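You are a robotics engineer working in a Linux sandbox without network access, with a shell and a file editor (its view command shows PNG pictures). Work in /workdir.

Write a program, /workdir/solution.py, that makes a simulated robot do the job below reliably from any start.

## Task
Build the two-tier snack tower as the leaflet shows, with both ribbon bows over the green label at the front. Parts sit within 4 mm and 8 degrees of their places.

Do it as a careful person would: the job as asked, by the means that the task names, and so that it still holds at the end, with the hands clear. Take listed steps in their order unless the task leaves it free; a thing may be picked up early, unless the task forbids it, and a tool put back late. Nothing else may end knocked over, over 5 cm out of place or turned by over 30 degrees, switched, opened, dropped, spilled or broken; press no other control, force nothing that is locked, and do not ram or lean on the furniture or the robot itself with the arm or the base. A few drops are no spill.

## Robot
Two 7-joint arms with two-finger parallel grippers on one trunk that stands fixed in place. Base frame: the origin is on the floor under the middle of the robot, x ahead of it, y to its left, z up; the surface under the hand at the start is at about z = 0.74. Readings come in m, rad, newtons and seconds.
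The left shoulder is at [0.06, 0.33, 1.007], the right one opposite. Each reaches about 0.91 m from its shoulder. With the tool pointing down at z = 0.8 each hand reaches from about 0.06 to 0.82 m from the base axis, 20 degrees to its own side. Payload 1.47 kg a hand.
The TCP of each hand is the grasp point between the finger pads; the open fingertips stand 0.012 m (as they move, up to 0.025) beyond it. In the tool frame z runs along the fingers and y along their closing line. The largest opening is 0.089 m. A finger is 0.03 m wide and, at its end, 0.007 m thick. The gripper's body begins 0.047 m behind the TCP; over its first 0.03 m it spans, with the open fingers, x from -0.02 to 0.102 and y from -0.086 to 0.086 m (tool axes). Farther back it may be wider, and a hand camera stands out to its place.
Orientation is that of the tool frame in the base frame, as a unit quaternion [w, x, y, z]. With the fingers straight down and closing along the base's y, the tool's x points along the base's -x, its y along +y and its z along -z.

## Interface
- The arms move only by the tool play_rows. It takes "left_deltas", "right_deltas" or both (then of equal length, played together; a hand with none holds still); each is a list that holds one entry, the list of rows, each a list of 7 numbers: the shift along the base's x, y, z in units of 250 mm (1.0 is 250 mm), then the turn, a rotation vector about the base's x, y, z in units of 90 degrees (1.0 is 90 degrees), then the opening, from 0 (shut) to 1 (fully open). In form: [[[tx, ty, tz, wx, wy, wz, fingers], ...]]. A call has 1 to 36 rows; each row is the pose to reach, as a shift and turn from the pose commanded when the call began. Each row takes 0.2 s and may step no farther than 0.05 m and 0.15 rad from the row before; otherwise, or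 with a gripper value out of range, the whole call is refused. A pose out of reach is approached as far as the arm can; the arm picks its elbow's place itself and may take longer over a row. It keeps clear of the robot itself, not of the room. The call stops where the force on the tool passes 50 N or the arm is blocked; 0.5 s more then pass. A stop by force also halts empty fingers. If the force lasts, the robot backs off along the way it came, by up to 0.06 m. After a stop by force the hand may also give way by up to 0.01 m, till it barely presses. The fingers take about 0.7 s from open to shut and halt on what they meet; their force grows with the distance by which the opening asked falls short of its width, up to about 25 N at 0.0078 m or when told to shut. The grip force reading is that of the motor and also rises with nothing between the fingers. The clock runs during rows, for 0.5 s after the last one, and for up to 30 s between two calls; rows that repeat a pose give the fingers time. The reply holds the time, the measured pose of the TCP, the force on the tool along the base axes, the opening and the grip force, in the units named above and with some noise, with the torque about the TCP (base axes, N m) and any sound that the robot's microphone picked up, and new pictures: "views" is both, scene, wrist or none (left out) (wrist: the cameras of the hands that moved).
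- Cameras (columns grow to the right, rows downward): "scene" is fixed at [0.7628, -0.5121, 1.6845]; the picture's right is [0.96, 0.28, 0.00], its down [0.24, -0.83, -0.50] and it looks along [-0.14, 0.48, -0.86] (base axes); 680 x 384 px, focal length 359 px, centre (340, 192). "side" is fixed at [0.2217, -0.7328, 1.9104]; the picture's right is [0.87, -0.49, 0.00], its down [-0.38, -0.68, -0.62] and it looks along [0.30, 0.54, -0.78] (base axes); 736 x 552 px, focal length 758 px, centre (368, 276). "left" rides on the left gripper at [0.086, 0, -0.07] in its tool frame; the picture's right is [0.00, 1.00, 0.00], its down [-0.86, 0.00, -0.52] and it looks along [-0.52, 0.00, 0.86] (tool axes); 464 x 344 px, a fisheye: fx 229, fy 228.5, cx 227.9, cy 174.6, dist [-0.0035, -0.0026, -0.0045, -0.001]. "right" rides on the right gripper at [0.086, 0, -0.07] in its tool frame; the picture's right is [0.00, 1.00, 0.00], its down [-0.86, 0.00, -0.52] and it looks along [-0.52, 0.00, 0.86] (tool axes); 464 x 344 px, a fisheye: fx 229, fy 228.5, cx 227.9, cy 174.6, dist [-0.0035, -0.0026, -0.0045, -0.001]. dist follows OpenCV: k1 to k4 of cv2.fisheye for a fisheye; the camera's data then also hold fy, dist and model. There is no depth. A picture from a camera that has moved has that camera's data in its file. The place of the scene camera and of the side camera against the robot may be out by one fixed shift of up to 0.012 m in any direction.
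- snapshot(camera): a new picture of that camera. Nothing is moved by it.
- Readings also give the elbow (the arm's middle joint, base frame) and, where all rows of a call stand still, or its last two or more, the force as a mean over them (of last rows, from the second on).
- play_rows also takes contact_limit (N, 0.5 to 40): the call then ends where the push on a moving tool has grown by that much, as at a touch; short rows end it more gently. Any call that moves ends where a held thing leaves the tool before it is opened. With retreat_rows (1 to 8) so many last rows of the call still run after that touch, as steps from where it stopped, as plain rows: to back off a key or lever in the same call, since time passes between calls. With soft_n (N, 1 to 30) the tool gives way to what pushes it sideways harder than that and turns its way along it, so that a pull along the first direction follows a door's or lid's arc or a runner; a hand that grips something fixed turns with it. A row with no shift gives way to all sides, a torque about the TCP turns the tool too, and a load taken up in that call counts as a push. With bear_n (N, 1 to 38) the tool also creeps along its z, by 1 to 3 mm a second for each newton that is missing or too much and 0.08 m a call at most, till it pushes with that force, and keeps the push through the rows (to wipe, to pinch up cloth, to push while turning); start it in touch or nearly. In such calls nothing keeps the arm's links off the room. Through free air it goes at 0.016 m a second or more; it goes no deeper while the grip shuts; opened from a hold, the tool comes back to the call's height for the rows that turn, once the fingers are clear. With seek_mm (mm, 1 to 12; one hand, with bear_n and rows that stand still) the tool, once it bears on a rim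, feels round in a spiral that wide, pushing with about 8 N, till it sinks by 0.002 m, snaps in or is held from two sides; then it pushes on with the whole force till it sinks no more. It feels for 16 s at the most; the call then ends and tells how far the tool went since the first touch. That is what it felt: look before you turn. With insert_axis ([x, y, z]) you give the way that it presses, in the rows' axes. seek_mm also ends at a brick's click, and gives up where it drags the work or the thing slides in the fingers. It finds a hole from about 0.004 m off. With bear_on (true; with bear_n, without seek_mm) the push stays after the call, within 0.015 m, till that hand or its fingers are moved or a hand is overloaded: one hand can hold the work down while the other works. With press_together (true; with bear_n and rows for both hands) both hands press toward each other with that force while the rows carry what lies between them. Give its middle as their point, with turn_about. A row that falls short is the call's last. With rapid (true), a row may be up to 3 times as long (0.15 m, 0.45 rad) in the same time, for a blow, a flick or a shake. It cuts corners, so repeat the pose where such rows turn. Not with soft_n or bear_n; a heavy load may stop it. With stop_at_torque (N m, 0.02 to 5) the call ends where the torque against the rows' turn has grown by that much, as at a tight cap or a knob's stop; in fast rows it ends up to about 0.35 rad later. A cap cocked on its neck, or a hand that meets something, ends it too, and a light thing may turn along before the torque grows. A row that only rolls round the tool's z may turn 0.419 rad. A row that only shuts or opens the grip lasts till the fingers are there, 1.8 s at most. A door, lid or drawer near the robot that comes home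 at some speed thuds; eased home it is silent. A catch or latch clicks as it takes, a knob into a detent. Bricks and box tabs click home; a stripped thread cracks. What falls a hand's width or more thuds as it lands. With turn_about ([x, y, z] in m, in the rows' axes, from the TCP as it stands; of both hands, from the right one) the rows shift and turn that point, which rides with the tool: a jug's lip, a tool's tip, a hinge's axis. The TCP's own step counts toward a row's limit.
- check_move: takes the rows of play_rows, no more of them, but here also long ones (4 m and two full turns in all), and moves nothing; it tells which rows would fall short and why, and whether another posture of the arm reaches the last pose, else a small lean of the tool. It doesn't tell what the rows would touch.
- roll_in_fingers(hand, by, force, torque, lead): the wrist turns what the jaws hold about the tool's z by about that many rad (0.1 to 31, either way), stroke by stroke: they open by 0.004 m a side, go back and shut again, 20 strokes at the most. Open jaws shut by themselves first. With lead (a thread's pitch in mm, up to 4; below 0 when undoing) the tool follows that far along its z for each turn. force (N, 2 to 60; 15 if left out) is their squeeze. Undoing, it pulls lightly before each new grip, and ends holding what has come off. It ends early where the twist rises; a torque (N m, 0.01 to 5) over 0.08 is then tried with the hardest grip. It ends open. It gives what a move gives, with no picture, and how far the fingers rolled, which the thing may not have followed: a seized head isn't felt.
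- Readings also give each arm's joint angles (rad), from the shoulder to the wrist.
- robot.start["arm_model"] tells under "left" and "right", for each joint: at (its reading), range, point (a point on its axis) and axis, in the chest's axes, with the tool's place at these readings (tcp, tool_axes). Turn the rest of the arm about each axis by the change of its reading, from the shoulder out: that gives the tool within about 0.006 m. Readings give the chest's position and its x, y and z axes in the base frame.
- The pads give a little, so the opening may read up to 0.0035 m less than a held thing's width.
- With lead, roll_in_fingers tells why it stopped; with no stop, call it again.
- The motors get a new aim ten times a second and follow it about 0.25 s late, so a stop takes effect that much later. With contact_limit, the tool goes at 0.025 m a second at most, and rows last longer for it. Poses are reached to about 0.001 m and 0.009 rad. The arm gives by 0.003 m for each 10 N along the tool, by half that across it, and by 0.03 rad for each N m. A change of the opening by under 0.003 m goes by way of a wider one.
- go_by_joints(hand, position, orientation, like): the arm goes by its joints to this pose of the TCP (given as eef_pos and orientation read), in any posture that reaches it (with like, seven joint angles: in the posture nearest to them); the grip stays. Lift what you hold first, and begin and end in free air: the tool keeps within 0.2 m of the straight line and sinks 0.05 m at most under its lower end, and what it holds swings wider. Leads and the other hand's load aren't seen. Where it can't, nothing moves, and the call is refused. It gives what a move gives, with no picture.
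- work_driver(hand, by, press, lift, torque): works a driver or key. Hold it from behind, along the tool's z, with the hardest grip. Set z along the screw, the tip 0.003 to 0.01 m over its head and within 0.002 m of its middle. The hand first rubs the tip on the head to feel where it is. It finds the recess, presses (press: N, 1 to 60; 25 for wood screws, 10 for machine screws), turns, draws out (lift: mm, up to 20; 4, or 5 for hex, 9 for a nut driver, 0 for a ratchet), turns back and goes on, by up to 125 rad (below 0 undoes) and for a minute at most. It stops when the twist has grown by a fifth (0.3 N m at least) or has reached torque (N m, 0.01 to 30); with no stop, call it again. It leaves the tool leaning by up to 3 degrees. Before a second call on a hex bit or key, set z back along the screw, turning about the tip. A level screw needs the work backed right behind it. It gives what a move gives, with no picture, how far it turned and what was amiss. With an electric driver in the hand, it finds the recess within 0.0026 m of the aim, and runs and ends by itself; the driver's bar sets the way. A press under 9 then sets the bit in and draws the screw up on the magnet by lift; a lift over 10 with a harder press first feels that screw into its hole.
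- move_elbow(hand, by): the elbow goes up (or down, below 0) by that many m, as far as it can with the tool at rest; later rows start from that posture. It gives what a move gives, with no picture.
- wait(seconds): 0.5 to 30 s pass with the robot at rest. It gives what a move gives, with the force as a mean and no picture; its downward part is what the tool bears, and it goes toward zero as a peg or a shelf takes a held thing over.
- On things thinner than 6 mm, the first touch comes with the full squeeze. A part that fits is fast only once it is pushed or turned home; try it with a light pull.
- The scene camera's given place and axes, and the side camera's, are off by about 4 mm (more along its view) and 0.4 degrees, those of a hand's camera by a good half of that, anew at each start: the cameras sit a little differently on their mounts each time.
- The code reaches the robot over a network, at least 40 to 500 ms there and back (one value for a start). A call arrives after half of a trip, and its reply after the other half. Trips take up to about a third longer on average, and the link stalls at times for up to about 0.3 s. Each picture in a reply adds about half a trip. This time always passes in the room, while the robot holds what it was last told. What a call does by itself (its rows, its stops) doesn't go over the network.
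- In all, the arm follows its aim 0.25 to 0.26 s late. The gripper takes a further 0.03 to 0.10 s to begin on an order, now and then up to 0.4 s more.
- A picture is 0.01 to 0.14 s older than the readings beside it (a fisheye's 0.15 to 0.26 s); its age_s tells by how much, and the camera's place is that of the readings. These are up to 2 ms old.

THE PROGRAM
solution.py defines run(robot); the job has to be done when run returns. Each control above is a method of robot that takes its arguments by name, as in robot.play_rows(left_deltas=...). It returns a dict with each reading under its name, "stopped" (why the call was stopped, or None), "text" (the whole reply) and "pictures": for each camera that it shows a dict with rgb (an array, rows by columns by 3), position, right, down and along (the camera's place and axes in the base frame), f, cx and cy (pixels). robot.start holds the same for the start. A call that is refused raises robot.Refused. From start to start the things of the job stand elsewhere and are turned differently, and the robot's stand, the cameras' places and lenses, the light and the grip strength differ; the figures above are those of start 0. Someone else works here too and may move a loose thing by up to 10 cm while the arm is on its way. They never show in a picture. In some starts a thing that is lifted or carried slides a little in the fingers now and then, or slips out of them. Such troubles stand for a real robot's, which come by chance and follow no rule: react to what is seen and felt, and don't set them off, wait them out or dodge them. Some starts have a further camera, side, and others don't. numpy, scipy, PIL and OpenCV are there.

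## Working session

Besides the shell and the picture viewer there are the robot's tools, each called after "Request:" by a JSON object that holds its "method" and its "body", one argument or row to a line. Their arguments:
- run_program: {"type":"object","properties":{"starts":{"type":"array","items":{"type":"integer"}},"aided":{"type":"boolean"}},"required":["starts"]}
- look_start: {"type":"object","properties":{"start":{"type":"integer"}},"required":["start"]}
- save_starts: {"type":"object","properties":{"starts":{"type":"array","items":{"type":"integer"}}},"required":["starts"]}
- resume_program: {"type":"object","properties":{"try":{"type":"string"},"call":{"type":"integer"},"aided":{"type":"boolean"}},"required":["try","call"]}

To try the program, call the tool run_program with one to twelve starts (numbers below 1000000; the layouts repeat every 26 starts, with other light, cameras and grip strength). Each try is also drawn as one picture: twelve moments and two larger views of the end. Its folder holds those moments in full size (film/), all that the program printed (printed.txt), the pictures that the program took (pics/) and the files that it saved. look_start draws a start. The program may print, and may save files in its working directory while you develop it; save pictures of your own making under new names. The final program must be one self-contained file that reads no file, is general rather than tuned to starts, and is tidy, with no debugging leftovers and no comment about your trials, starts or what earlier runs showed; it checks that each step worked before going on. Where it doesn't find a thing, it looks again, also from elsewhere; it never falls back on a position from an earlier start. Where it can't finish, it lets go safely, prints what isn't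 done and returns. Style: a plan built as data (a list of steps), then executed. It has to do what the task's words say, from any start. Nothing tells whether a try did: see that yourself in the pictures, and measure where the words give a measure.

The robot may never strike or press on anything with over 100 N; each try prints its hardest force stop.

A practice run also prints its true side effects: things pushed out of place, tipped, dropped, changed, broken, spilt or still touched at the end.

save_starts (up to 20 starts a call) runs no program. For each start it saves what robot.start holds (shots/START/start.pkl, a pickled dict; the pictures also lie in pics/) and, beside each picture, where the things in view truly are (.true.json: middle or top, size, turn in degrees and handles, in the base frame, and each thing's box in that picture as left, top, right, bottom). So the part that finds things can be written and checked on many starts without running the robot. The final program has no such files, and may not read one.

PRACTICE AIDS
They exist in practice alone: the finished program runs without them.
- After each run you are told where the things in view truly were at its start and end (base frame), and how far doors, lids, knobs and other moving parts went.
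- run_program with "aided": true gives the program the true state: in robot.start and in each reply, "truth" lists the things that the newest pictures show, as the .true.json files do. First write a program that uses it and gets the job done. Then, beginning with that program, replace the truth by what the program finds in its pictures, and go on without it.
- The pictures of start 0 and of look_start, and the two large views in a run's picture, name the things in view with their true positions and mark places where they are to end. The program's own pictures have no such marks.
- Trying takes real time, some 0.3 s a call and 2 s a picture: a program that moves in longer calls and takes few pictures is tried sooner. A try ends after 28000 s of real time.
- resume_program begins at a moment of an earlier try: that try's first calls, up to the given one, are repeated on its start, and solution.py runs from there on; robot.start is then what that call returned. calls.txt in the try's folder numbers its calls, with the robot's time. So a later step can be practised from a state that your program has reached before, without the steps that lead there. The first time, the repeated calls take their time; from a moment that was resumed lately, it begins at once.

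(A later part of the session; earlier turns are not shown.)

```bash
cd /workdir/dev; cat p4_shapes.py p5_fit.py
```

```text
# ---------------------------------------------------------------- the parts' shapes

TABLE, MAT_TOP = 0.740, 0.749
MAT_SIZE = np.array([0.32, 0.84])
BASE_TOP, BASE_POCKET_DEPTH, BASE_POCKET_RING = 0.032, 0.018, 0.066
TIER_TOP, TIER_POCKET_DEPTH, TIER_POCKET_RING, TIER_SOCKET_DEPTH, POST_TOP = 0.030, 0.016, 0.0365, 0.010, 0.100
PIN_LENGTH, PIN_PROUD = 0.030, 0.002


def circle(radius, count=48, centre=(0, 0), span=(0, 360)):
    angles = np.radians(np.linspace(*span, count, endpoint=False))
    return radius * np.c_[np.cos(angles), np.sin(angles)] + centre


def oblong(x, y, frame=pose()):
    return apply(frame, np.array([(-x, -y, 0), (x, -y, 0), (x, y, 0), (-x, y, 0)]) / 2)[:, :2]


def level(points, height):
    return np.c_[points, np.full(len(points), height)]


def pieces(outline, pitch):
    """Middles and lengths (as vectors) of short pieces along a closed outline."""
    middles, vectors = [], []
    for a, b in zip(outline, np.roll(outline, -1, 0)):
        count = max(1, round(np.linalg.norm(b - a) / pitch))
        middles += [a + (b - a) * (k + 0.5) / count for k in range(count)]
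        vectors += [(b - a) / count] * count
    return np.array(middles), np.array(vectors)


def rim(outline, height, side=1, walled=True):
    """Edge points as rows: place, direction, normals of the two faces, and whether they meet sharply."""
    middles, vectors = pieces(outline, max(0.004, np.ptp(outline, axis=0).max() / 30))
    along = unit(level(vectors, 0))
    face = np.tile(side * Z, (len(along), 1))
    return np.c_[level(middles, height), along, face, np.cross(along, Z) if walled else face, np.ones(len(along))]


def uprights(outline, bottom, top):
    after = np.cross(unit(level(np.roll(outline, -1, 0) - outline, 0)), Z)
    before = np.roll(after, 1, 0)
    sharp = (after * before).sum(1) < 0.5
    count = max(1, round((top - bottom) / 0.005))
    return np.vstack([np.c_[level(outline, z), np.tile(Z, (len(outline), 1)), before, after, sharp]
                      for z in bottom + (np.arange(count) + 0.5) * (top - bottom) / count])


def prism_edges(outline, bottom, top):
    return np.vstack([rim(outline, top), rim(outline, bottom, -1), uprights(outline, bottom, top)])


def cap(outline, height, pitch, side=1, holes=()):
    """Patches of a level face as rows: place, and normal times area."""
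    low, size = outline.min(0), np.ptp(outline, axis=0)
    counts = np.maximum(1, np.round(size / pitch)).astype(int)
    points = low + (np.indices(counts).reshape(2, -1).T + 0.5) * size / counts
    inside = [[cv2.pointPolygonTest(loop.astype(np.float32), point.tolist(), False) > 0 for point in points]
              for loop in (outline, *holes)]
    points = points[np.array(inside[0]) & ~np.any(inside[1:], 0)]
    return np.c_[level(points, height), np.tile(side * Z * np.prod(size / counts), (len(points), 1))]


def wall(outline, bottom, top, pitch):
    middles, vectors = pieces(outline, pitch)
    count = max(1, round((top - bottom) / pitch))
    step = (top - bottom) / count
    return np.vstack([np.c_[level(middles, bottom + (k + 0.5) * step), np.cross(level(vectors, 0), Z) * step]
                      for k in range(count)])


def prism_patches(outline, bottom, top, pitch):
    return np.vstack([cap(outline, top, pitch), cap(outline, bottom, pitch, -1), wall(outline, bottom, top, pitch)])


def moved(frame, rows):
    """Edge or patch rows in another frame."""
    out = rows.copy()
    for k in range(0, rows.shape[1] - 2, 3):
        out[:, k:k + 3] = rows[:, k:k + 3] @ frame[:3, :3].T
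    out[:, :3] += frame[:3, 3]
    return out


@dataclass(eq=False)
class Shape:
    """A kind of thing. Its frame has the origin in the middle of its foot, z up and its front toward -x."""
    name: str
    colours: tuple
    edges: np.ndarray
    patches: np.ndarray
    solids: list
    rests: list = field(default_factory=lambda: [pose()])
    size: tuple = None
    symmetries: list = field(default_factory=lambda: [pose()])

    def __post_init__(self):
        self.middle = (self.edges[:, :3].min(0) + self.edges[:, :3].max(0)) / 2
        self.radius = np.linalg.norm(self.edges[:, :3] - self.middle, axis=1).max()


def box_shape(name, colour, thick, wide, tall, may_lie=True):
    outline = oblong(thick, wide)
    lying = [shift(z=thick / 2) @ turn(Y, 90), shift(z=wide / 2) @ turn(X, 90)][:may_lie * (1 + (thick != wide))]
    ends = [pose(), shift(z=tall) @ turn(X, 180)][:1 + (thick == wide)]
    return Shape(name, (colour,), prism_edges(outline, 0, tall), prism_patches(outline, 0, tall, wide / 4),
                 [solid(shift(z=tall / 2), (thick / 2, wide / 2, tall / 2))],
                 [pose()] + [rest @ shift(z=-tall / 2) for rest in lying], (thick, wide, tall),
                 [end @ turn(Z, angle) for end in ends for angle in range(0, 360, 90 if thick == wide else 180)])


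def pocket(ring, degrees, height):
    """The frame of a pocket, so many degrees round from the front."""
    return turn(Z, degrees) @ shift(-ring, 0, height)


def base_shape():
    holes = [oblong(0.024, 0.040, pocket(BASE_POCKET_RING, a, 0)) for a in range(0, 360, 45)] + [oblong(0.042, 0.042)]
    white = circle(0.0895, 96)
    edges = [rim(hole, BASE_TOP, walled=False) for hole in holes] + [rim(white, BASE_TOP)]
    return Shape("base", (WHITE, YELLOW, PAPER), np.vstack(edges), cap(white, BASE_TOP, 0.009, holes=holes),
                 [drum(0.108, 0, 0.012), drum(0.0895, 0, BASE_TOP)])


def label_shape():
    patches = np.array([np.r_[pocket(0.0895, angle, height)[:3, 3], -1.6e-5 * turn(Z, angle)[:3, 0]]
                        for angle in np.arange(-15, 16, 2.5) for height in (0.018, 0.022, 0.026)])
    return Shape("label", (GREEN,), patches, patches, [])


def tier_shape():
    holes = [oblong(0.018, 0.034, pocket(TIER_POCKET_RING, a, 0)) for a in range(0, 360, 90)]
    white, post = circle(0.058, 64), circle(0.013, 32)
    edges = [rim(hole, TIER_TOP, walled=False) for hole in holes] + [rim(white, TIER_TOP), rim(post, POST_TOP)]
    edges += [uprights(post, TIER_TOP + 0.01, POST_TOP), rim(circle(0.0035, 12), POST_TOP, walled=False)]
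    return Shape("upper tier", (WHITE, YELLOW, PAPER), np.vstack(edges),
                 cap(white, TIER_TOP, 0.007, holes=holes + [post]),
                 [drum(0.049, 0, 0.010), drum(0.066, 0.010, 0.014), drum(0.058, 0.010, TIER_TOP),
                  drum(0.013, TIER_TOP, POST_TOP)], symmetries=[turn(Z, angle) for angle in range(0, 360, 90)])


def hoop_shape(name, radius):
    tall, thick = 0.026, 0.003
    outer, inner = circle(radius, 72), circle(radius - thick, 72)[::-1]
    knot = oblong(0.018, 0.014, shift(-radius - 0.009))
    edges = np.vstack([prism_edges(outer, 0, tall), prism_edges(inner, 0, tall), rim(knot, 0.024)])
    crown = np.c_[level(circle(radius - thick / 2, 36), tall), np.tile(Z * thick * radius * np.pi / 18, (36, 1))]
    patches = np.vstack([wall(outer[::2], 0, tall, 0.012), wall(inner[::2], 0, tall, 0.012), crown,
                         prism_patches(knot, 0.002, 0.024, 0.007)])
    band = [solid(pocket(radius - thick / 2, a, tall / 2), (thick / 2, radius * np.pi / 24, tall / 2))
            for a in range(0, 360, 15)]
    bow = block((-radius - 0.017, -radius), (-0.029, 0.029), (0.002, 0.024))
    return Shape(name, (RED,), edges, patches, band + [bow], size=(2 * radius, 2 * radius, tall))


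def topper_shape():
    centre, half = np.array([0, 0.0385]), 0.007
    hollow = centre + 0.0052 * np.array([math.cos(math.radians(119)), math.sin(math.radians(119))])
    crescent = np.vstack([circle(0.0255, 26, centre, (172, 426)), circle(0.0227, 24, hollow, (415, 183))])
    neck = oblong(2 * half, 0.013)
    pin = circle(0.00275, 16)
    upright = pose(axes=np.array([Y, Z, X]).T)
    edges = np.vstack([moved(upright, prism_edges(crescent, -half, half)), uprights(neck, 0, 0.012),
                       rim(neck, 0, -1), uprights(pin, 0.003 - PIN_LENGTH, -0.001)])
    patches = np.vstack([moved(upright, cap(crescent, side * half, 0.003, side)) for side in (1, -1)]
                        + [moved(upright, wall(crescent[::2], -half, half, 0.007)), wall(neck, 0, 0.013, 0.005)])
    solids = [solid(shift(z=centre[1]) @ upright, (0, 0, half), disc=0.0255),
              solid(shift(z=0.0065), (half, 0.0065, 0.0065)), drum(0.00275, -PIN_LENGTH, 0)]
    rests = [shift(z=0.036 + PIN_PROUD)] + [shift(z=half) @ turn(Y, a) @ shift(z=-0.03) for a in (90, -90)]
    return Shape("crescent topper", (YELLOW,), edges, patches, solids, rests)


def leaflet_shape():
    slope = shift(-0.005, 0, 0.005) @ turn(Y, -60) @ shift(0.153)
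    sheet = oblong(0.306, 0.42)
    return Shape("leaflet", (PAPER, WHITE, CARD, BROWN, YELLOW, GREEN, RED), moved(slope, rim(sheet, 0, walled=False)),
                 moved(slope, cap(sheet, 0, 0.025)),
                 [solid(slope @ shift(z=-0.002), (0.153, 0.21, 0.002)), block((0.02, 0.17), (-0.21, 0.21), (0, 0.004)),
                  block((0.135, 0.17), (-0.21, 0.21), (0, 0.25))])


MAT = Shape("mat", (BLUE,), rim(oblong(*MAT_SIZE), MAT_TOP - TABLE), cap(oblong(*MAT_SIZE), MAT_TOP - TABLE, 0.025), [])
LEAFLET, BASE, TIER, TOPPER = leaflet_shape(), base_shape(), tier_shape(), topper_shape()
LABEL = label_shape()
LARGE_HOOP, SMALL_HOOP = hoop_shape("large hoop", 0.0855), hoop_shape("small hoop", 0.052)
COLUMN = box_shape("card column", CARD, 0.040, 0.040, 0.094)
GREEN_PACK = box_shape("green pack", GREEN, 0.022, 0.038, 0.092)
BROWN_PACK = box_shape("brown pack", BROWN, 0.022, 0.038, 0.092)
TOFFEE = box_shape("toffee bar", YELLOW, 0.016, 0.032, 0.070)
STAND = box_shape("topper's stand", CARD, 0.036, 0.056, 0.036, may_lie=False)
BOXES, HOOPS = (COLUMN, GREEN_PACK, BROWN_PACK, TOFFEE), (LARGE_HOOP, SMALL_HOOP)


# ---------------------------------------------------------------- fitting shapes to pictures

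LEVEL_SPREAD = (0.005, 0.005, 0, 0, 0, 0.1)
FREE_SPREAD = (0.005, 0.005, 0.005, 0.1, 0.1, 0.1)
SEATED_SPREAD = (0.002, 0.002, 0.001, 0.02, 0.02, 0.04)
HELD_SPREAD = (0.002, 0.0007, 0.0015, 0.006, 0.03, 0.006)
LINEAR = np.linspace(0, 1, 256) ** 2.5


def nudged(frame, middle, changes, axes=np.eye(3)):
    """The frame, shifted and turned about its middle by changes (n, 6) given along some axes."""
    changes, centre = np.atleast_2d(changes), apply(frame, middle)
    spins = Rotation.from_rotvec(changes[:, 3:] @ axes.T).as_matrix()
    out = np.tile(np.eye(4), (len(changes), 1, 1))
    out[:, :3, :3] = spins @ frame[:3, :3]
    out[:, :3, 3] = centre + changes[:, :3] @ axes.T + spins @ (frame[:3, 3] - centre)
    return out


def coverage(patches, frames, views, maps):
    """For each pose: the evidence summed over the patches' pixels, and the number of those that count."""
    frames = np.reshape(frames, (-1, 4, 4))
    score, area = np.zeros((2, len(frames)))
    points, normals = patches[:, :3].T.astype(np.float32), patches[:, 3:].T.astype(np.float32)
    offsets = (points * normals).sum(0)
    for view, weights in zip(views, maps):
        local = (inv(view.eye) @ frames).astype(np.float32)
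        middles = local[:, :3, :3] @ points.mean(1) + local[:, :3, 3]
        reach = np.ptp(points, axis=1).max() / 2
        chosen = np.nonzero(middles[:, 2] + reach > 0.6 * np.linalg.norm(middles, axis=1))[0]
        for part in np.array_split(chosen, len(chosen) // 400 + 1):
            if len(part):
                axes, places = local[part, :3, :3], local[part, :3, 3]
                x, y, z = np.moveaxis(axes @ points + places[..., None], 1, 0)
                facing = -(places[:, None] @ axes)[:, 0] @ normals - offsets
                square = x * x + y * y + z * z
                size = np.maximum(facing, 0) / (square * np.sqrt(square)) * view.focal[0] ** 2
                found = sample(weights, *view.pixels(x, y, z))
                score[part] += (size * found).sum(1)
                area[part] += (size * np.minimum(2 * np.abs(found), 1)).sum(1)
    return score, area


def guesses(shape, rest, views, maps, ground, count, rng):
    """Poses at rest that put a point of the shape on a pixel of its colour."""
    spots = [np.nonzero(weights > 0.6) for weights in maps]
    total = sum(len(rows) for rows, _ in spots)
    out = [np.zeros((0, 4, 4))]
    for view, (rows, columns) in zip(views, spots):
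        picks = rng.integers(len(rows) or 1, size=count * len(rows) // max(total, 1))
        rays = view.rays(columns[picks], rows[picks])
        frames = np.tile(np.eye(4), (len(picks), 1, 1))
        frames[:, :3, :3] = about(2, rng.uniform(-np.pi, np.pi, len(picks)))
        frames = frames @ rest
        patches = shape.patches[rng.integers(len(shape.patches), size=len(picks))]
        points = (frames[:, :3, :3] @ patches[:, :3, None])[..., 0] + frames[:, :3, 3]
        normals = (frames[:, :3, :3] @ patches[:, 3:, None])[..., 0]
        lengths = (MAT_TOP + points[:, 2] - view.eye[2, 3]) / np.minimum(rays[:, 2], -1e-3)
        frames[:, :2, 3] += (view.eye[:3, 3] + lengths[:, None] * rays - points)[:, :2]
        frames[:, 2, 3] += ground(frames[:, :3, :3] @ shape.middle + frames[:, :3, 3])
        out.append(frames[((normals * rays).sum(1) < 0) & (rays[:, 2] < -0.4)])
    return np.concatenate(out)


def climb(shape, frame, views, maps, spread, rng, rounds=7, axes=np.eye(3)):
    """The pose near the given one that covers its colour best, and its score."""
    for scale in np.geomspace(1, 0.12, rounds):
        changes = rng.normal(size=(90, 6)) * spread * scale * (rng.random((90, 6)) < 0.7)
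        changes[0] = 0
        scores = coverage(shape.patches, nudged(frame, shape.middle, changes, axes), views, maps)[0]
        order = np.argsort(-scores)
        frames = nudged(frame, shape.middle, [changes[order[0]], changes[order[:8]].mean(0)], axes)
        scores = coverage(shape.patches, frames, views, maps)[0]
        frame = frames[scores.argmax()]
    return frame, scores.max()


def visible_edges(shape, frame, view, others):
    """The rows of the shape's edges that this view can show; the last column now tells creases from the outline."""
    eye = view.eye[:3, 3]
    edges = moved(frame, shape.edges)
    sight = unit(eye - edges[:, :3])
    a, b = (sight * edges[:, 6:9]).sum(1), (sight * edges[:, 9:12]).sum(1)
    crease = (edges[:, 12] > 0) & (np.minimum(a, b) > 0.08)
    border = (np.maximum(a, b) > 0.05 * edges[:, 12]) & (np.minimum(a, b) <= 0)
    chosen = np.nonzero((crease | border) & (sight @ view.eye[:3, 2] < -0.3))[0]
    pixels = view.project(edges[chosen, :3])
    seen = sample(view.labels, *pixels.T, UNSEEN, cv2.INTER_NEAREST)[0] != UNSEEN if len(chosen) else []
    chosen = chosen[seen]
    own = shape.solids if shape in (BASE, TIER) else []
    points = edges[chosen, :3]
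    blocked = hidden(points, eye, others, 0.0015) | hidden(points, eye, own and placed(frame, own), -0.001)
    return np.c_[shape.edges[:, :12], crease][chosen[~blocked]]


def find_edges(view, pixels, normals, reach, colours, outline):
    """How far along each normal the picture has its edge, in pixels, and how strong that is."""
    steps = np.arange(-reach - 1.5, reach + 1.6, 0.5)
    lines = pixels[:, None] + steps[:, None] * normals[:, None]
    sideways = normals[:, None, ::-1] * [1, -1]
    light = sum(LINEAR[sample(view.image, *np.moveaxis(lines + k * sideways, -1, 0))] for k in (-1.2, 0, 1.2)) / 3
    light = ndimage.gaussian_filter1d(light, 1.0, axis=1, mode="nearest")
    scale = 102 / (light.mean(1, keepdims=True) + 0.002) ** 0.6
    slopes = np.linalg.norm((light[:, 3:-1] - light[:, 1:-3]) * scale, axis=-1)
    middle, before, after = slopes[:, 1:-1], slopes[:, :-2], slopes[:, 2:]
    steps = steps[3:-3]
    appeal = np.sqrt(middle) * np.exp(-0.8 * (steps / reach) ** 2) * ((middle >= before) & (middle >= after))
    own = np.isin(sample(view.labels, *np.moveaxis(lines, -1, 0), UNSEEN, cv2.INTER_NEAREST), colours)
    change = ndimage.gaussian_filter1d(np.abs(np.diff(own.astype(float), axis=1)), 2.5, axis=1)[:, 3:-2]
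    appeal *= 1 + 12 * change * outline[:, None]
    best = np.arange(len(pixels)), appeal.argmax(1)
    middle, before, after = middle[best], before[best], after[best]
    offsets = steps[best[1]] + 0.25 * (after - before) / np.maximum(2 * middle - before - after, 1e-6)
    return np.where(appeal[best] > 0, offsets, 0), np.where(appeal[best] > 0, middle, 0)


@dataclass
class Fit:
    frame: np.ndarray
    support: float
    count: int


def fit(shape, frame, views, spread=LEVEL_SPREAD, others=(), reach=5, pivot=None, mount_spread=(0,) * 6):
    """Lay the shape's edges on the pictures' edges.

    The spread tells how far the pose may be out, about the shape's middle or along the axes of a
    pivot frame. With a mount spread, the camera's place on its mount is set right too.
    """
    middle, axes = (shape.middle, np.eye(3)) if pivot is None else (apply(inv(frame), pivot[:3, 3]), pivot[:3, :3])
    spread = np.array([*spread, *mount_spread], float)
    free, change = np.nonzero(spread)[0], np.zeros(12)
    support = count = 0
    for span in (reach, reach, (reach + 2) / 2, 2.5, 2, 2):
        trials = change + np.vstack([np.zeros(12), 1e-4 * np.eye(12)[free]])
        frames = nudged(frame, middle, trials[:, :6], axes)
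        mounts = np.array([twist(trial[6:]) for trial in trials])
        if span >= 2.5:
            shown = [visible_edges(shape, frames[0], view, others) for view in views]
        slopes, misses, strengths = [], [], []
        for view, edges in zip(views, shown):
            if len(edges):
                local = inv(view.eye @ mounts) @ frames
                points = edges[:, :3] @ local[:, :3, :3].swapaxes(1, 2) + local[:, None, :3, 3]
                pixels = np.stack(view.pixels(*np.moveaxis(points, -1, 0)), -1)
                ahead = np.stack(view.pixels(*(points[0] + 0.001 * edges[:, 3:6] @ local[0, :3, :3].T).T), -1)
                normals = unit(ahead - pixels[0])[:, ::-1] * [1, -1]
                miss, strength = find_edges(view, pixels[0], normals, round(2 * span) / 2, shape.colours, 1 - edges[:, 12])
                slopes.append(((pixels[1:] - pixels[0]) * normals).sum(-1).T / 1e-4)
                misses.append(miss)
                strengths.append(strength)
        if not misses:
            break
        slopes, misses, strengths = np.vstack(slopes), np.concatenate(misses), np.concatenate(strengths)
        step, trust = np.zeros(len(free)), np.clip(strengths / 12, 0, 1) ** 2
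        for width in (span, span / 2, span / 4):
            weights = trust / (1 + ((misses - slopes @ step) / width) ** 2) ** 2
            step = np.linalg.solve((slopes.T * weights) @ slopes + np.diag(spread[free] ** -2),
                                   slopes.T @ (weights * misses) - change[free] / spread[free] ** 2)
        change[free] += step
        support = np.mean((np.abs(misses - slopes @ step) < 0.8) & (strengths > 4))
        count = len(misses)
    if change[6:].any():
        views[0].camera.mount = views[0].camera.mount @ twist(change[6:])
    return Fit(nudged(frame, middle, change[:6], axes)[0], float(support), count)


def presence(shape, frame, views, others):
    """How many of the pixels that should show the shape have its colour, and how many have another."""
    patches, right, wrong = moved(frame, shape.patches), 0.0, 0.0
    for view in views:
        sight = view.eye[:3, 3] - patches[:, :3]
        sizes = (sight * patches[:, 3:]).sum(1) / np.linalg.norm(sight, axis=1) ** 3 * view.focal[0] ** 2
        chosen = (sizes > 0) & (unit(sight) @ view.eye[:3, 2] < -0.55)
        chosen[chosen] = ~hidden(patches[chosen, :3], view.eye[:3, 3], others, 0.002)
        if chosen.any():
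            labels = sample(view.labels, *view.project(patches[chosen, :3]).T, UNSEEN, cv2.INTER_NEAREST)[0]
            own = np.isin(labels, shape.colours)
            right += sizes[chosen] @ own
            wrong += sizes[chosen] @ (~own & (labels < VAGUE))
    return right, wrong
```

```bash
cd /workdir/dev; cat p6_scene.py p7_hand.py
```

```text
# ---------------------------------------------------------------- what stands where

STOCK = {BASE: 1, TIER: 1, LARGE_HOOP: 1, SMALL_HOOP: 1, GREEN_PACK: 4, BROWN_PACK: 4, TOFFEE: 4, TOPPER: 1, COLUMN: 1}
TABLE_SPAN = np.array([(-0.41, 0.365), (-0.76, 0.67)])


class Trouble(Exception):
    """A step went wrong in a way that a fresh look may put right."""


class Blocked(Trouble):
    """An arm did not get to where it was sent."""


@dataclass(eq=False)
class Thing:
    """A thing on the table. Once it is in its place, `step` is the step that put it there."""
    shape: Shape
    frame: np.ndarray
    step: object = None

    @property
    def solids(self):
        return placed(self.frame, self.shape.solids)

    @property
    def middle(self):
        return apply(self.frame, self.shape.middle)


def spun(frame, angles):
    return np.array([frame @ turn(Z, angle) for angle in angles])


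def lettering(shape, frame, views):
    """Above zero where the lettered half of a pack's faces is the upper one in its frame."""
    thick, wide, tall = shape.size
    across, along = np.meshgrid(np.array([-0.36, -0.3, -0.24, 0.24, 0.3, 0.36]) * wide, np.linspace(0.04, 0.96, 46) * tall)
    vote = 0.0
    for view in views:
        sight = apply(inv(frame), view.eye[:3, 3]) - shape.middle
        face = np.dstack([np.full(across.shape, np.sign(sight[0]) * thick / 2), across, along])
        columns, rows = np.moveaxis(view.project(apply(frame, face)), -1, 0)
        shown = np.isin(sample(view.labels, columns, rows, UNSEEN, cv2.INTER_NEAREST), shape.colours)
        if shown.mean() > 0.9 and abs(unit(sight)[0]) > 0.3:
            red = np.log(sample(view.image, columns, rows)[..., 0] + 10.0).mean(1)
            ink = np.abs(red - ndimage.gaussian_filter1d(red, 3, mode="nearest"))
            vote += (ink[25:-2].sum() - ink[2:-25].sum()) * abs(sight[0]) / np.linalg.norm(sight) ** 3
    return vote


class Scene:
    """The mat and the things on the table, as the pictures have shown them."""

    def __init__(self, plan):
        self.plan, self.mat = plan, None
        self.things, self.carried = [], []
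        self.rng = np.random.default_rng(0)

    def all(self, *shapes):
        return [thing for thing in self.things if thing.shape in shapes]

    def one(self, shape):
        if not self.all(shape):
            raise Trouble(f"the {shape.name} is not in sight")
        return self.all(shape)[0]

    def loose(self, *shapes):
        return [thing for thing in self.all(*shapes) if thing.step is None]

    def missing(self):
        return [shape for shape, count in STOCK.items() if len(self.all(shape)) + self.carried.count(shape) < count]

    def solids(self, *but):
        return np.vstack([np.zeros((0, 17))] + [thing.solids for thing in self.things if thing not in but])

    def room(self):
        """Table, mat and the two walls."""
        (near, far), (right, left) = TABLE_SPAN
        return placed(self.mat, [block((near, far), (right, left), (-0.1, 0)),
                                 block(*np.outer(MAT_SIZE / 2, (-1, 1)), (-0.05, MAT_TOP - TABLE)),
                                 block((far, far + 0.2), (-1, 1), (0, 1.5)), block((-1, 1), (left, left + 0.2), (0, 1.5))])

    def inside_mat(self, points):
        """How far points lie inside the mat's edge."""
        return (MAT_SIZE / 2 - np.abs(apply(inv(self.mat), points)[..., :2])).min(-1)

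    def ground(self, points):
        return np.where(self.inside_mat(points) > 0, MAT_TOP, TABLE)

    def on_table(self, points):
        local = apply(inv(self.mat), points)[..., :2]
        return ((local > TABLE_SPAN[:, 0]) & (local < TABLE_SPAN[:, 1])).all(-1)

    def riders(self, thing):
        """The seated things that this one bears, directly or not."""
        if thing.step is None and thing.shape is not BASE:
            return []
        direct = [other for other in self.things if other.step and other.step.host is thing.shape]
        return direct + [rider for other in direct for rider in self.riders(other)]

    def move(self, thing, frame):
        change = frame @ inv(thing.frame)
        for part in [thing] + self.riders(thing):
            part.frame = change @ part.frame

    def open_steps(self):
        return [step for step in self.plan if step.host and not any(thing.step is step for thing in self.things)]

    def place(self, step):
        """The pose that a step's part is to have; None while what bears it is not in its own place."""
        hosts = [thing for thing in self.all(step.host) if thing.step or thing.shape is BASE]
        return hosts[0].frame @ step.offset if hosts else None

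    def recognise(self):
        """Mark the loose things that sit in a step's place."""
        for step in self.plan:
            if step in self.open_steps() and (place := self.place(step)) is not None:
                for thing, symmetry in itertools.product(self.loose(step.shape), step.shape.symmetries):
                    distance, angle = apart(thing.frame @ symmetry @ pose(step.shape.middle), place @ pose(step.shape.middle))
                    if distance < 0.0037 and angle < 7:
                        thing.frame, thing.step = thing.frame @ symmetry, step
                        break

    def find_mat(self, views):
        maps = [evidence(view.labels, MAT.colours) for view in views]
        frames = np.array([shift(x, y, TABLE) for x in np.arange(0.35, 0.9, 0.02) for y in np.arange(-0.4, 0.4, 0.02)])
        frame = frames[coverage(MAT.patches, frames, views, maps)[0].argmax()]
        self.mat = climb(MAT, frame, views, maps, (0.02, 0.02, 0, 0, 0, 0), self.rng)[0]

    def find_leaflet(self, views):
        starts = [self.mat @ shift(x, y) for x in (0.18, 0.21) for y in np.arange(-0.12, 0.13, 0.03)]
        best = max((fit(LEAFLET, start, views, (0.01, 0.01, 0, 0, 0, 0.03), reach=12) for start in starts),
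                   key=lambda result: result.support)
        note("leaflet", (inv(self.mat) @ best.frame)[:3, 3], heading(best.frame), best.support)  #dbg
        self.things = [Thing(LEAFLET, best.frame)] + [thing for thing in self.things if thing.shape is not LEAFLET]

    def maps(self, shape, views, but=()):
        """The evidence for a shape in each view, without that which other things account for."""
        rivals = self.solids(*but, *[thing for thing in self.things if not set(thing.shape.colours) & set(shape.colours)])
        out = [evidence(view.labels, shape.colours) for view in views]
        return [np.where(view.outline(rivals, 2), np.minimum(weights, 0) * 0.3, weights) for view, weights in zip(views, out)]

    def at_rest(self, shape, frame):
        """The level pose on the table that the frame is close to, if there is one."""
        middle = apply(frame, shape.middle)
        for rest in shape.rests:
            up = rest[2, :3] * (np.sign(frame[2, :3] @ rest[2, :3]) if shape in BOXES else 1)
            slant = np.cross(frame[:3, :3] @ up, Z)
            height = self.ground(middle) + apply(rest, shape.middle)[2]
            if frame[2, :3] @ up > math.cos(math.radians(9)) and abs(middle[2] - height) < 0.0065:
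                spin = unit(slant) * math.asin(np.linalg.norm(slant))
                return nudged(frame, shape.middle, np.r_[0, 0, height - middle[2], spin])[0]
        return None

    def refine(self, shape, frame, views, others):
        """Fit the edges: level on the table where that suits them, else freely."""
        free = fit(shape, frame, views, FREE_SPREAD, others)
        rest = self.at_rest(shape, frame)
        rest = self.at_rest(shape, free.frame) if rest is None else rest
        if rest is None or shape is TOPPER:
            return free
        rested = fit(shape, rest, views, LEVEL_SPREAD, others)
        return rested if rested.support > 0.75 * free.support - 0.05 else free

    def starts(self, shape, views, maps):
        """Rough poses at which the shape covers pixels of its colour, on the table or on the tower."""
        found, others = [], np.vstack([self.solids(*self.all(STAND)), self.room()[2:]])
        towers = [thing for thing in self.all(BASE) if self.riders(thing)]
        for rest, height in itertools.product(shape.rests, (0, BASE_TOP, 0.106) if towers else (0,)):
            frames = guesses(shape, shift(z=height) @ rest, views, maps, self.ground, 4000, self.rng)
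            middles = frames[:, :3, :3] @ shape.middle + frames[:, :3, 3]
            frames = frames[np.linalg.norm((middles - towers[0].middle)[:, :2], axis=1) < 0.12 if height else self.on_table(middles)]
            frames = frames[np.argsort(-coverage(shape.patches, frames, views, maps)[0])[:60]]
            frames = frames[clearance(placed(frames, shape.solids), others) > -0.014]
            for _ in range(2):
                if len(frames):
                    found.append(climb(shape, frames[0], views, maps, (0.008, 0.008, 0, 0, 0, 0.5), self.rng))
                    frames = frames[np.abs(frames - frames[0]).max((1, 2)) > 0.3]
        found.sort(key=lambda pair: -pair[1])
        frames = [frame for frame, score in found if score > max(0.3 * found[0][1], 30)][:4]
        if not frames:
            return []
        if shape in HOOPS:
            frames = spun(frames[0], range(0, 360, 3))
            return [frames[coverage(shape.patches, frames, views, maps)[0].argmax()]]
        if shape in (BASE, TIER):
            return spun(frames[0], range(0, 90, 10))
        tilted = frames[:2] + [frames[0] @ turn(Z, 180)] * (shape is TOPPER)
        spread = (0.006, 0.006, 0.008, 0.25, 0.25, 0.2)
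        return frames + [climb(shape, frame, views, maps, spread, self.rng, 10)[0] for frame in tilted]

    def search(self, shape, views):
        """The pose of the surest further thing of this shape, or None."""
        maps, best, merit = self.maps(shape, views), None, 0
        places = [self.place(step) for step in self.open_steps() if step.shape is shape]
        results = [fit(shape, place, views, SEATED_SPREAD, self.solids()) for place in places if place is not None]
        for result in results + [self.refine(shape, start, views, self.solids()) for start in self.starts(shape, views, maps)]:
            (score,), (area,) = coverage(shape.patches, result.frame, views, maps)
            if score > max(150, 0.45 * area) and result.support > 0.3:
                worth = score / area + result.support + 0.15 * math.log(score)
                if worth > merit:
                    best, merit = result.frame, worth
                    info = round(score), round(score / area, 2), round(result.support, 2)  #dbg
        if best is not None: note("search", shape.name, apply(best, shape.middle), *info)  #dbg
        return best

    def complete(self, views):
        """Add the missing things that the views show."""
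        for shape in self.missing():
            while shape in self.missing() and (frame := self.search(shape, views)) is not None:
                self.things.append(Thing(shape, frame))
                self.orient(self.things[-1], views)
                self.recognise()

    def orient(self, thing, views):
        """Settle a new thing's front or top, and the stand that an upright topper must be in."""
        if thing.shape is BASE:
            sides = spun(thing.frame, range(0, 360, 90))
            maps = [(view.labels == GREEN) - 1.0 * np.isin(view.labels, (PAPER, WHITE)) for view in views]
            thing.frame = sides[coverage(LABEL.patches, sides, views, maps)[0].argmax()]
        elif thing.shape is TOPPER and thing.frame[2, 2] > 0.9 and thing.frame[2, 3] < MAT_TOP + 0.05:
            foot = pose(np.r_[thing.frame[:2, 3], self.ground(thing.frame[:3, 3])]) @ turn(Z, heading(thing.frame))
            self.things = [other for other in self.things if other.shape is not STAND] + [Thing(STAND, foot)]
        elif thing.shape in BOXES[1:] and lettering(thing.shape, thing.frame, views) < (-1.5 if thing.frame[2, 2] > 0.9 else 0):
            note("flip", thing.shape.name, thing.middle, lettering(thing.shape, thing.frame, views))  #dbg
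            thing.frame = thing.frame @ shift(z=thing.shape.size[2]) @ turn(X, 180)

    def review(self, views, others):
        """The things that the views show not to be where they were."""
        gone = []
        for thing in self.all(*STOCK):
            right, wrong = presence(thing.shape, thing.frame, views, np.vstack([self.solids(thing), others]))
            if wrong > max(120, 0.7 * right):
                note("gone", thing.shape.name, thing.middle, round(right), round(wrong))  #dbg
                gone.append(thing)
        return gone

    def update(self, views, others):
        """Forget what has left its place and look for all that is missing. A moved base takes its load along."""
        gone = self.review(views, others)
        for base in [thing for thing in gone if thing.shape is BASE and self.riders(thing)]:
            things, self.things = self.things, [thing for thing in self.things if thing is not base and not thing.step]
            frame, self.things = self.search(BASE, views), things
            if frame is not None:
                self.move(base, min(spun(frame, range(0, 360, 90)), key=lambda turned: apart(turned, base.frame)[1]))
                gone = self.review(views, others)
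        self.things = [thing for thing in self.things if thing not in gone]
        self.complete(views)


# ---------------------------------------------------------------- moving a hand

class Link:
    """The robot with its newest readings."""

    def __init__(self, robot):
        self.robot, self.state = robot, robot.start

    def call(self, control, **arguments):
        self.state = getattr(self.robot, control)(**arguments)
        return self.state


def between(start, end, parts):
    """The poses at these parts of the straight way from one pose to another."""
    spin = Rotation.from_matrix(end[:3, :3] @ start[:3, :3].T).as_rotvec()
    return [pose(start[:3, 3] + part * (end[:3, 3] - start[:3, 3]), Rotation.from_rotvec(part * spin).as_matrix() @ start[:3, :3])
            for part in parts]


def line(stops, step):
    """Poses at most a step apart along straight lines through the stops, without the first."""
    out = []
    for start, end in zip(stops, stops[1:]):
        distance, angle = apart(start, end)
        count = max(1, math.ceil(distance / step), math.ceil(angle / 7.5))
        out += between(start, end, np.arange(1, count + 1) / count)
    return out


class Hand:
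    """One arm with its gripper and camera. `held` is the thing in the fingers, with its pose in the tool's frame."""

    def __init__(self, link, side):
        self.link, self.side = link, side
        self.arm, self.camera = Arm(link.state, side), Camera()
        self.aim, self.opening, self.held = self.tool, FULL_OPENING, None
        self.home = pose(self.arm.shoulder + (0.21, 0, 0.02)) @ POINTING_DOWN
        self.parked = self.solids(self.arm.solve(self.home)[0])[0]

    def read(self, name):
        return np.array(self.link.state[f"{self.side}_{name}"])

    @property
    def tool(self):
        return pose(self.read("eef_pos"), Rotation.from_quat(np.roll(self.read("orientation"), -1)).as_matrix())

    @property
    def joints(self):
        return self.read("joint angles")

    @property
    def width(self):
        return float(self.read("gripper_width"))

    @property
    def load(self):
        return self.held.solids if self.held else np.zeros((0, 17))

    def solids(self, joints=None):
        """Links, gripper and load at joint angles (n, 7), or as they stand."""
        tools, links = self.arm.forward(self.joints[None] if joints is None else joints)
        return np.concatenate([links, placed(tools, [*HOUSING, *fingers(self.width), *self.load])], 1)

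    def check_hold(self):
        if self.held and self.width < 0.006:
            name, self.held = self.held.shape.name, None
            raise Trouble(f"the {name} slipped out of the fingers")

    def glide(self, *targets, opening=None, step=0.03, rest=0, **options):
        """Go along straight lines through the targets; tell whether the last one was reached."""
        self.opening = self.opening if opening is None else float(np.clip(opening, 0, FULL_OPENING))
        poses = line([self.aim, *(targets or [self.aim])], step)
        poses += poses[-1:] * rest
        for first in range(0, len(poses), 36):
            rows = [np.r_[(frame[:3, 3] - self.aim[:3, 3]) / 0.25,
                          Rotation.from_matrix(frame[:3, :3] @ self.aim[:3, :3].T).as_rotvec() / (np.pi / 2),
                          self.opening / FULL_OPENING].tolist() for frame in poses[first:first + 36]]
            reply = self.link.call("play_rows", **{f"{self.side}_deltas": [rows]}, **options)
            if not self.arrive(poses[first:first + 36][-1], reply):
                return False
        return True

    def arrive(self, target, reply):
        reached = not reply["stopped"] and apart(self.tool, target)[0] < 0.007
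        if not reached: note("short", self.side, (self.tool - target)[:3, 3], str(reply["stopped"])[:90], self.read("force"))  #dbg
        self.aim = target if reached else self.tool
        self.check_hold()
        return reached

    def swing(self, target, joints):
        """Go by the joints, in halves where the tool would bulge; tell whether the robot did so."""
        postures = np.linspace(self.joints, joints, 11)
        tools = self.arm.forward(postures)[0]
        path = tools[:, :3, 3]
        if (np.linalg.norm(path - np.linspace(path[0], path[-1], 11), axis=1).max() > 0.17
                or path[:, 2].min() < min(path[0, 2], path[-1, 2]) - 0.04):
            return self.swing(tools[5], postures[5]) and self.swing(target, joints)
        orientation = np.roll(Rotation.from_matrix(target[:3, :3]).as_quat(), 1)
        try:
            reply = self.link.call("go_by_joints", hand=self.side, position=target[:3, 3].tolist(),
                                   orientation=orientation.tolist(), like=joints.tolist())
        except self.link.robot.Refused:
            note("refused", __import__("sys").exc_info()[1])  #dbg
            return False
        return self.arrive(target, reply)

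    def way_is_clear(self, start, goal, obstacles):
        joints = np.linspace(start, goal, 3 + int(np.abs(goal - start).max() / 0.06))
        gaps = clearance(self.solids(joints), obstacles)
        return gaps.min() >= min(0.015, gaps[0] - 0.002, gaps[-1] - 0.002)

    def travel(self, target, joints, obstacles):
        """Go to a pose in free air, by way of raised poses where the direct way is not clear."""
        if np.abs(joints - self.joints).max() < 0.03 and apart(self.aim, target)[0] < 0.001:
            return
        here = self.aim
        middle = pose(np.r_[(here[:2, 3] + target[:2, 3]) / 2 * [0.8, 1], max(here[2, 3], target[2, 3], 1.0) + 0.06])
        solved = [self.arm.solve([middle @ POINTING_DOWN, shift(0.12, 0, 0.08) @ self.home])]
        for frame, posture in ((here, self.joints), (target, joints)):
            inward = unit(self.arm.shoulder - frame[:3, 3]) * [0.08, 0.08, 0]
            solved.append(self.arm.solve([pose(0.06 * Z) @ frame, pose(inward + 0.07 * Z) @ frame], posture))
            solved.append(([posture - 0.3 * np.eye(7)[1]], [0]))
        postures = np.array([self.joints, joints] + [q for found in solved for q, cost in zip(*found) if np.isfinite(cost)])
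        stops = [here, target, *self.arm.forward(postures[2:])[0]]
        lengths = np.abs(postures[:, None] - postures).max(-1) + 0.5
        routes = [list(zip((0, *via), (*via, 1))) for count in range(4) for via in itertools.permutations(range(2, len(stops)), count)]
        clear = functools.cache(lambda a, b: self.way_is_clear(postures[a], postures[b], obstacles))
        refused = set()
        for legs in sorted(routes, key=lambda legs: sum(lengths[leg] for leg in legs)):
            if legs[0] not in refused and all(clear(*leg) for leg in legs):
                if all(self.swing(stops[end], postures[end]) for _, end in legs):
                    return
                if self.aim is not here:
                    break
                refused.add(legs[0])
        raise Blocked(f"the {self.side} arm found no free way")

    def bearing(self, point):
        return math.degrees(math.atan2(*(point - self.arm.shoulder)[1::-1]))

    def look(self, *robot):
        """Stand still for a moment and take a picture; `robot` are further solids of the robot that it may show."""
        self.glide(views="wrist")
        gripper = placed(self.tool, HOUSING[:2] + fingers(self.width))
        return View(self.link.state["pictures"][self.side], self.camera, [*gripper, *robot])
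```

```bash
cd /workdir/dev; cat p8_planner.py
```

```text
# ---------------------------------------------------------------- choosing grips and routes

CRUISE = 0.868
RELEASE_GAP = 0.004


@dataclass(eq=False)
class Grip:
    """The tool's pose in a part's frame, the part's width there and the room left beside it.

    A skew grip takes a standing pack a little askew, and may hold it by its corners.
    """
    frame: np.ndarray
    width: float
    cost: float = 0.0
    gap: float = 0.007
    skew: bool = False

    @property
    def opening(self):
        return self.width + 2 * self.gap


def jaws(point, yaw, tilt, beyond):
    """A tool that closes along y turned by yaw, leans by tilt, and has its fingertips so far beyond the point."""
    return pose(point) @ turn(Z, yaw) @ turn(Y, -tilt) @ shift(z=0.0244 - beyond) @ POINTING_DOWN


def box_grips(shape):
    thick, wide, tall = shape.size
    out = []
    for yaw in range(0, 360, 90):
        width, depth = (thick, wide) if yaw % 180 else (wide, thick)
        for tilt in range(-90, 91, 15):
            sine, cosine = math.sin(math.radians(tilt)), math.cos(math.radians(tilt))
            overshoot = 0.010 * abs(sine) + FINGER_HALF * cosine - depth / 2 + 0.0035
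            aside = math.copysign(max(overshoot, 0), -tilt) if abs(tilt) > 30 else 0
            for down, extra in ((0.011 + 0.008 * abs(sine), 0), (0.036, 0.6))[:1 + (abs(tilt) > 30)]:
                frame = jaws(apply(turn(Z, yaw), (aside, 0, tall - down)), yaw, tilt, 0.010)
                for end in (pose(), shift(z=tall) @ turn(X, 180)):
                    out += [Grip(end @ frame, width, extra), Grip(end @ frame, width, extra + 1, 0.004)]
                    out += [Grip(end @ turn(Z, skew) @ frame, width, extra + 2 + abs(skew) / 4, 0.004 + depth * abs(skew) / 120, True)
                            for skew in (-20, -10, 10, 20) if 40 < abs(tilt) < 65]
    return out


def hoop_grips(shape):
    bow = (-shape.size[0] / 2 - 0.0155, 0, 0.007)
    return [Grip(jaws(bow, 0, tilt, 0.0034), 0.058, abs(tilt - 15) / 15, 0.008) for tilt in (15, 25)]


GRIPS = {shape: box_grips(shape) for shape in BOXES} | {shape: hoop_grips(shape) for shape in HOOPS} | {
    BASE: [Grip(jaws(pocket(0.0375, side, BASE_TOP)[:3, 3], side + yaw, tilt, 0.012), 0.033, gap=0.006)
           for side in range(0, 360, 90) for yaw in (90, -90) for tilt in (0,)],
    TIER: [Grip(jaws((0, 0, POST_TOP - 0.020), yaw, tilt, 0.012), 0.026, gap=0.010)
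           for yaw in range(0, 360, 15) for tilt in (0, 15, 30)],
    TOPPER: [Grip(jaws((0, 0, 0.017), -90, tilt, 0.012), 0.014, gap=0.009) for tilt in (0, -15, -30, 15)]
            + [Grip(jaws((0, 0, 0.0385), yaw, tilt, 0.010), 0.051, 2) for yaw in (0, 180) for tilt in (0, 15, 30, 45, -45)],
}


@dataclass
class Route:
    """A straight-line path of the tool, with the posture at its first stop."""
    hand: Hand
    stops: list
    joints: np.ndarray
    cost: float


@dataclass
class Pick:
    thing: Thing
    grip: Grip
    route: Route
    lift: Route


def slant(tools):
    """The angle in degrees between the fingers and straight down."""
    return np.degrees(np.arccos(np.clip(-tools[..., 2, 2], -1, 1)))


def lowest(solids):
    return (solids[:, 2] - extent(solids, Z[None, None])[:, 0]).min()


def highest(solids):
    return (solids[:, 2] + extent(solids, Z[None, None])[:, 0]).max()


class Planner:
    """Finds grips, and paths on which the arm reaches and touches nothing."""

    def __init__(self, scene, hands):
        self.scene, self.hands = scene, hands

    def obstacles(self, hand, *but):
        return np.vstack([self.scene.room(), POLE, self.scene.solids(*but)] + [other.parked for other in self.hands if other is not hand])

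    def rate(self, hand, tools, gripper, obstacles, near=None):
        """Postures and costs of tool poses; the cost is infinite where a pose is out of reach or too tight."""
        joints, cost = hand.arm.solve(tools, near)
        chosen = np.isfinite(cost)
        if chosen.any():
            links = hand.arm.forward(joints[chosen])[1]
            gaps = np.min([clearance(placed(tools[chosen], gripper), obstacles),
                           clearance(placed(tools[chosen], HOUSING), obstacles) - 0.004,
                           clearance(links, obstacles) - 0.008], 0)
            cost[chosen] += np.where(gaps > 0.001, np.clip(1 - gaps / 0.012, 0, 1) ** 2 * 2, np.inf)
        return joints, cost

    def trace(self, hand, stops, gripper, obstacles, near=None):
        """The route through the stops, or None."""
        tools = np.array([stops[0], *line(stops, 0.015)])
        if near is None:
            (near,), _ = hand.arm.solve(tools[len(tools) // 2])
        joints, cost = self.rate(hand, tools, gripper, obstacles, near)
        if not np.isfinite(cost).all() or np.abs(np.diff(joints[:, 3:], axis=0)).max() > 0.6:
            return None
        return Route(hand, list(stops), joints[0], float(cost.max()))

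    def raised(self, hand, tool, solids, height):
        """Poses that have the solids above a height: straight up, then drawn ever nearer to the shoulder."""
        rise = max(0.01, height - lowest(placed(tool, [*solids, *HOUSING]))) * Z
        inward = unit((hand.arm.shoulder - tool[:3, 3]) * [1, 1, 0])
        return [pose(rise + pull * inward) @ tool for pull in (0, 0.025, 0.06)]

    def headroom(self, point, *but):
        """The height that is safely above the things round a point."""
        near = [thing for thing in self.scene.all(*STOCK) if thing not in but and np.linalg.norm((thing.middle - point)[:2]) < 0.13]
        return max([CRUISE] + [highest(thing.solids) + 0.012 for thing in near])

    def approach(self, hand, thing, grip, but=()):
        """The route from above to the grip."""
        tool = thing.frame @ grip.frame
        near, open_fingers = tool @ shift(z=-0.035), fingers(grip.opening, grip.width)
        for hover in self.raised(hand, near, open_fingers, self.headroom(thing.middle) + 0.005):
            route = self.trace(hand, [hover, near, tool], open_fingers, self.obstacles(hand, thing, *but))
            if route:
                return route
        return None

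    def lift(self, hand, thing, grip, near, but=()):
        """The route that takes a gripped thing up, clear of the others."""
        tool, load = thing.frame @ grip.frame, placed(inv(grip.frame), thing.shape.solids)
        free = shift(z=0.034 if thing.shape is TOPPER else 0.012) @ tool
        obstacles = self.obstacles(hand, thing, *but)
        if thing.shape is BASE:
            return self.trace(hand, [tool, free], fingers(grip.width), obstacles, near)
        for top in self.raised(hand, free, load, self.headroom(thing.middle, thing)):
            route = self.trace(hand, [tool, free, top], fingers(grip.width), obstacles, near)
            if route and clearance(placed(np.array(line([free, top], 0.01)), load), obstacles).min() > -0.002:
                return route
        return None

    def options(self, thing, but=()):
        """Costs, hands and grips with which the thing can be held where it is, the cheapest first."""
        standing = abs(thing.frame[2, 2]) > 0.98
        grips = [grip for grip in GRIPS[thing.shape] if slant(thing.frame @ grip.frame) < 65 and (standing or not grip.skew)]
        out = []
        for width, gap in {(grip.width, grip.gap) for grip in grips}:
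            group = [grip for grip in grips if (grip.width, grip.gap) == (width, gap)]
            tools = thing.frame @ np.array([grip.frame for grip in group])
            for hand in self.hands:
                costs = self.rate(hand, tools, fingers(group[0].opening, width), self.obstacles(hand, thing, *but))[1]
                out += [(cost + grip.cost + (angle / 40) ** 2, hand, grip)
                        for cost, grip, angle in zip(costs, group, slant(tools)) if np.isfinite(cost)]
        return sorted(out, key=lambda option: option[0])

    def pick(self, hand, thing, grip, but=()):
        route = self.approach(hand, thing, grip, but)
        lift = route and self.lift(hand, thing, grip, route.joints, but)
        return lift and Pick(thing, grip, route, lift)

    def delivery(self, hand, shape, held, width, goal, drop, but=(), steepest=36):
        """The route that lowers a held thing straight into a goal, with room to let go and leave."""
        tool, load = goal @ inv(held), placed(held, shape.solids)
        if slant(tool) > steepest:
            return None
        height = max(self.headroom(goal[:3, 3], *but), lowest(placed(goal, shape.solids)) + drop + 0.012)
        above, obstacles = self.raised(hand, tool, load, height)[0], self.obstacles(hand, *but)
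        route = self.trace(hand, [above, tool], fingers(width), obstacles)
        opened = fingers(width + 2 * RELEASE_GAP, width)
        if not route or not self.trace(hand, [tool, tool @ shift(z=-0.035)], opened, obstacles, route.joints):
            return None
        loose = self.scene.solids(*but, *[thing for thing in self.scene.things if thing.step or thing.shape is BASE])
        if clearance(placed(np.array(line([above, tool], 0.02)), load), loose).min() < 0.001:
            return None
        route.cost += (slant(tool) / 14) ** 2
        return route

    def installing(self, hand, held, width, step, but=()):
        """The best route to a step's place, and the symmetry of the part that it uses; or None."""
        goal = self.scene.place(step)
        routes = [(self.delivery(hand, step.shape, held @ symmetry, width, goal, step.depth, but), symmetry)
                  for symmetry in step.shape.symmetries]
        return min((pair for pair in routes if pair[0]), key=lambda pair: pair[0].cost, default=None)

    def spots(self, hand, shape, but=()):
        """The handiest free and level places on the table, and their costs."""
        grid = np.array([(x, y, 0) for x in np.arange(-0.29, 0.13, 0.035) for y in np.arange(-0.42, 0.56, 0.035)])
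        points = apply(self.scene.mat, grid)
        points[:, 2] = self.scene.ground(points)
        footprint = 0.03 if shape in BOXES else shape.radius
        frames = np.array([pose(point) for point in points])
        rooms = clearance(placed(frames, [drum(footprint, 0.004, 0.1)]), self.scene.solids(*but), 0.08)
        handy = np.array([0.42, 0.1 * hand.arm.shoulder[1]])
        costs = 4 * np.linalg.norm(points[:, :2] - handy, axis=1) + 25 * (0.08 - rooms)
        costs[(rooms < 0.02) | (np.abs(self.scene.inside_mat(points)) < footprint + 0.005)] = np.inf
        best = np.argsort(costs)[:min(45, np.isfinite(costs).sum())]
        return frames[best], costs[best]

    def staging(self, hand, shape, held, width, rest, accept, but=()):
        """The route that sets a held thing down on a free spot in a resting pose that is accepted; or None."""
        spots, costs = self.spots(hand, shape, but)
        if slant(rest @ inv(held)) > 65 or not len(spots):
            return None
        goals = (spots[:, None] @ spun(pose(), range(0, 360, 20)) @ rest).reshape(-1, 4, 4)
        opened = fingers(width + 2 * RELEASE_GAP, width)
        costs = costs.repeat(18) + self.rate(hand, goals @ inv(held), opened, self.obstacles(hand, *but))[1]
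        for index in np.argsort(costs)[:min(30, np.isfinite(costs).sum())]:
            route = self.delivery(hand, shape, held, width, goals[index], 0, but, 65)
            if route and accept(Thing(shape, goals[index])):
                return route
        return None

    def direct(self, things, step, but=()):
        """The cheapest pick from which a step's place can be reached without letting go; or None."""
        away = (*but, *things) if len(things) == 1 else but
        ways = functools.cache(lambda hand, grip: self.installing(hand, inv(grip.frame), grip.width, step, away))
        best, least = None, np.inf
        options = [(cost, thing, hand, grip) for thing in things for cost, hand, grip in self.options(thing, but)]
        for cost, thing, hand, grip in sorted(options, key=lambda option: option[0]):
            if cost < least and ways(hand, grip) and cost + ways(hand, grip)[0].cost < least:
                pick = self.pick(hand, thing, grip, but)
                if pick:
                    best, least = pick, cost + ways(hand, grip)[0].cost
        return best

    def setting_down(self, hand, shape, held, width, step, but=(), may_lie=True):
        """The route to the most useful rest for a held thing: fit for the step, else upright, else lying."""
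        def serves(thing):
            return self.direct([thing], step, but) is not None

        upright = [shift(z=-lowest(np.array(shape.solids))) @ end for end in shape.symmetries[::4]]
        lying = [rest @ symmetry for rest in shape.rests[1:] for symmetry in shape.symmetries[:4] if may_lie]
        wishes = [(rest, serves) for rest in upright if step and step.shape is shape and shape is not TOPPER]
        wishes += [(rest, self.options) for rest in upright + lying]
        routes = (self.staging(hand, shape, held, width, rest, accept, but) for rest, accept in wishes)
        return next(filter(None, routes), None)

    def indirect(self, things, step, but=()):
        """The cheapest pick after which the thing can be stood on a free spot, or else laid there; or None."""
        options = [(cost + (min(slant(symmetry @ grip.frame) for symmetry in thing.shape.symmetries) / 40) ** 2, thing, hand, grip)
                   for thing in things for cost, hand, grip in self.options(thing, but)]
        options.sort(key=lambda option: option[0])
        for may_lie, (_, thing, hand, grip) in itertools.product((False, True), options[:30]):
            pick = self.pick(hand, thing, grip, but)
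            if pick and self.setting_down(hand, thing.shape, inv(grip.frame), grip.width, step, (*but, thing), may_lie):
                return pick
        return None

    def base_goal(self):
        """Where the base should stand: label to the front, and shifted a little if that helps the work."""
        base = self.scene.one(BASE)
        here = base.frame[:3, 3]
        points = here + level(np.vstack([(0, 0), circle(0.022, 12), circle(0.044, 24)]), 0)
        rooms = clearance(placed(np.array([pose(point) for point in points]), BASE.solids), self.scene.solids(base))
        strain = np.max([np.linalg.norm((points - hand.arm.shoulder)[:, :2], axis=1) for hand in self.hands], 0)
        costs = (np.maximum(strain - 0.66, 0) + 2 * np.maximum(0.075 - self.scene.inside_mat(points), 0)
                 + 0.2 * np.linalg.norm(points - here, axis=1) + np.maximum(0.025 - rooms, 0))
        costs[1:] += np.where(rooms[1:] < 0.012, np.inf, 0)
        if abs(heading(base.frame)) < 12 and costs[0] - costs.min() < 0.045:
            return base.frame
        return pose(points[costs.argmin()])

    def base_move(self, goal):
        """A pick of the base, and the stops of the tool that carry it toward its goal."""
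        base = self.scene.one(BASE)
        for part in (1, 1 / 2, 1 / 3):
            frames = between(base.frame, goal, np.linspace(0, part, 9))
            found = []
            for _, hand, grip in self.options(base):
                stops = [shift(z=0.012) @ frame @ grip.frame for frame in frames]
                route = self.trace(hand, stops, fingers(grip.opening), self.obstacles(hand, base))
                pick = route and self.pick(hand, base, grip)
                if pick and np.abs(pick.route.joints - route.joints)[3:].max() < 0.8:
                    found.append((route.cost, pick, stops))
            if found:
                return min(found, key=lambda option: option[0])[1:]
        raise Trouble("no grip on the base was found")

    def next_pick(self, step):
        """What to take up next for a step: its part, or else a pack that is in the way."""
        wanted, packs = self.scene.loose(step.shape), self.scene.loose(*BOXES)
        base = self.scene.one(BASE).middle
        strays = [thing for thing in packs if np.linalg.norm((thing.middle - base)[:2]) < 0.11]
        if strays and (pick := self.indirect(strays, step)):
            return pick
        pick = self.direct(wanted, step) or (step.shape in BOXES and self.indirect(wanted, step))
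        if pick:
            return pick
        points = np.array([thing.middle for thing in wanted] + [base])
        packs.sort(key=lambda thing: np.linalg.norm(points - thing.middle, axis=1).min())
        for count in (1, 2, 3):
            for blockers in itertools.combinations([thing for thing in packs if thing not in wanted][:4], count):
                if self.direct(wanted, step, blockers) or (step.shape in BOXES and self.indirect(wanted, step, blockers)):
                    if pick := self.indirect(blockers, None):
                        return pick
        raise Trouble(f"no grip on the {step.shape.name} was found")
```

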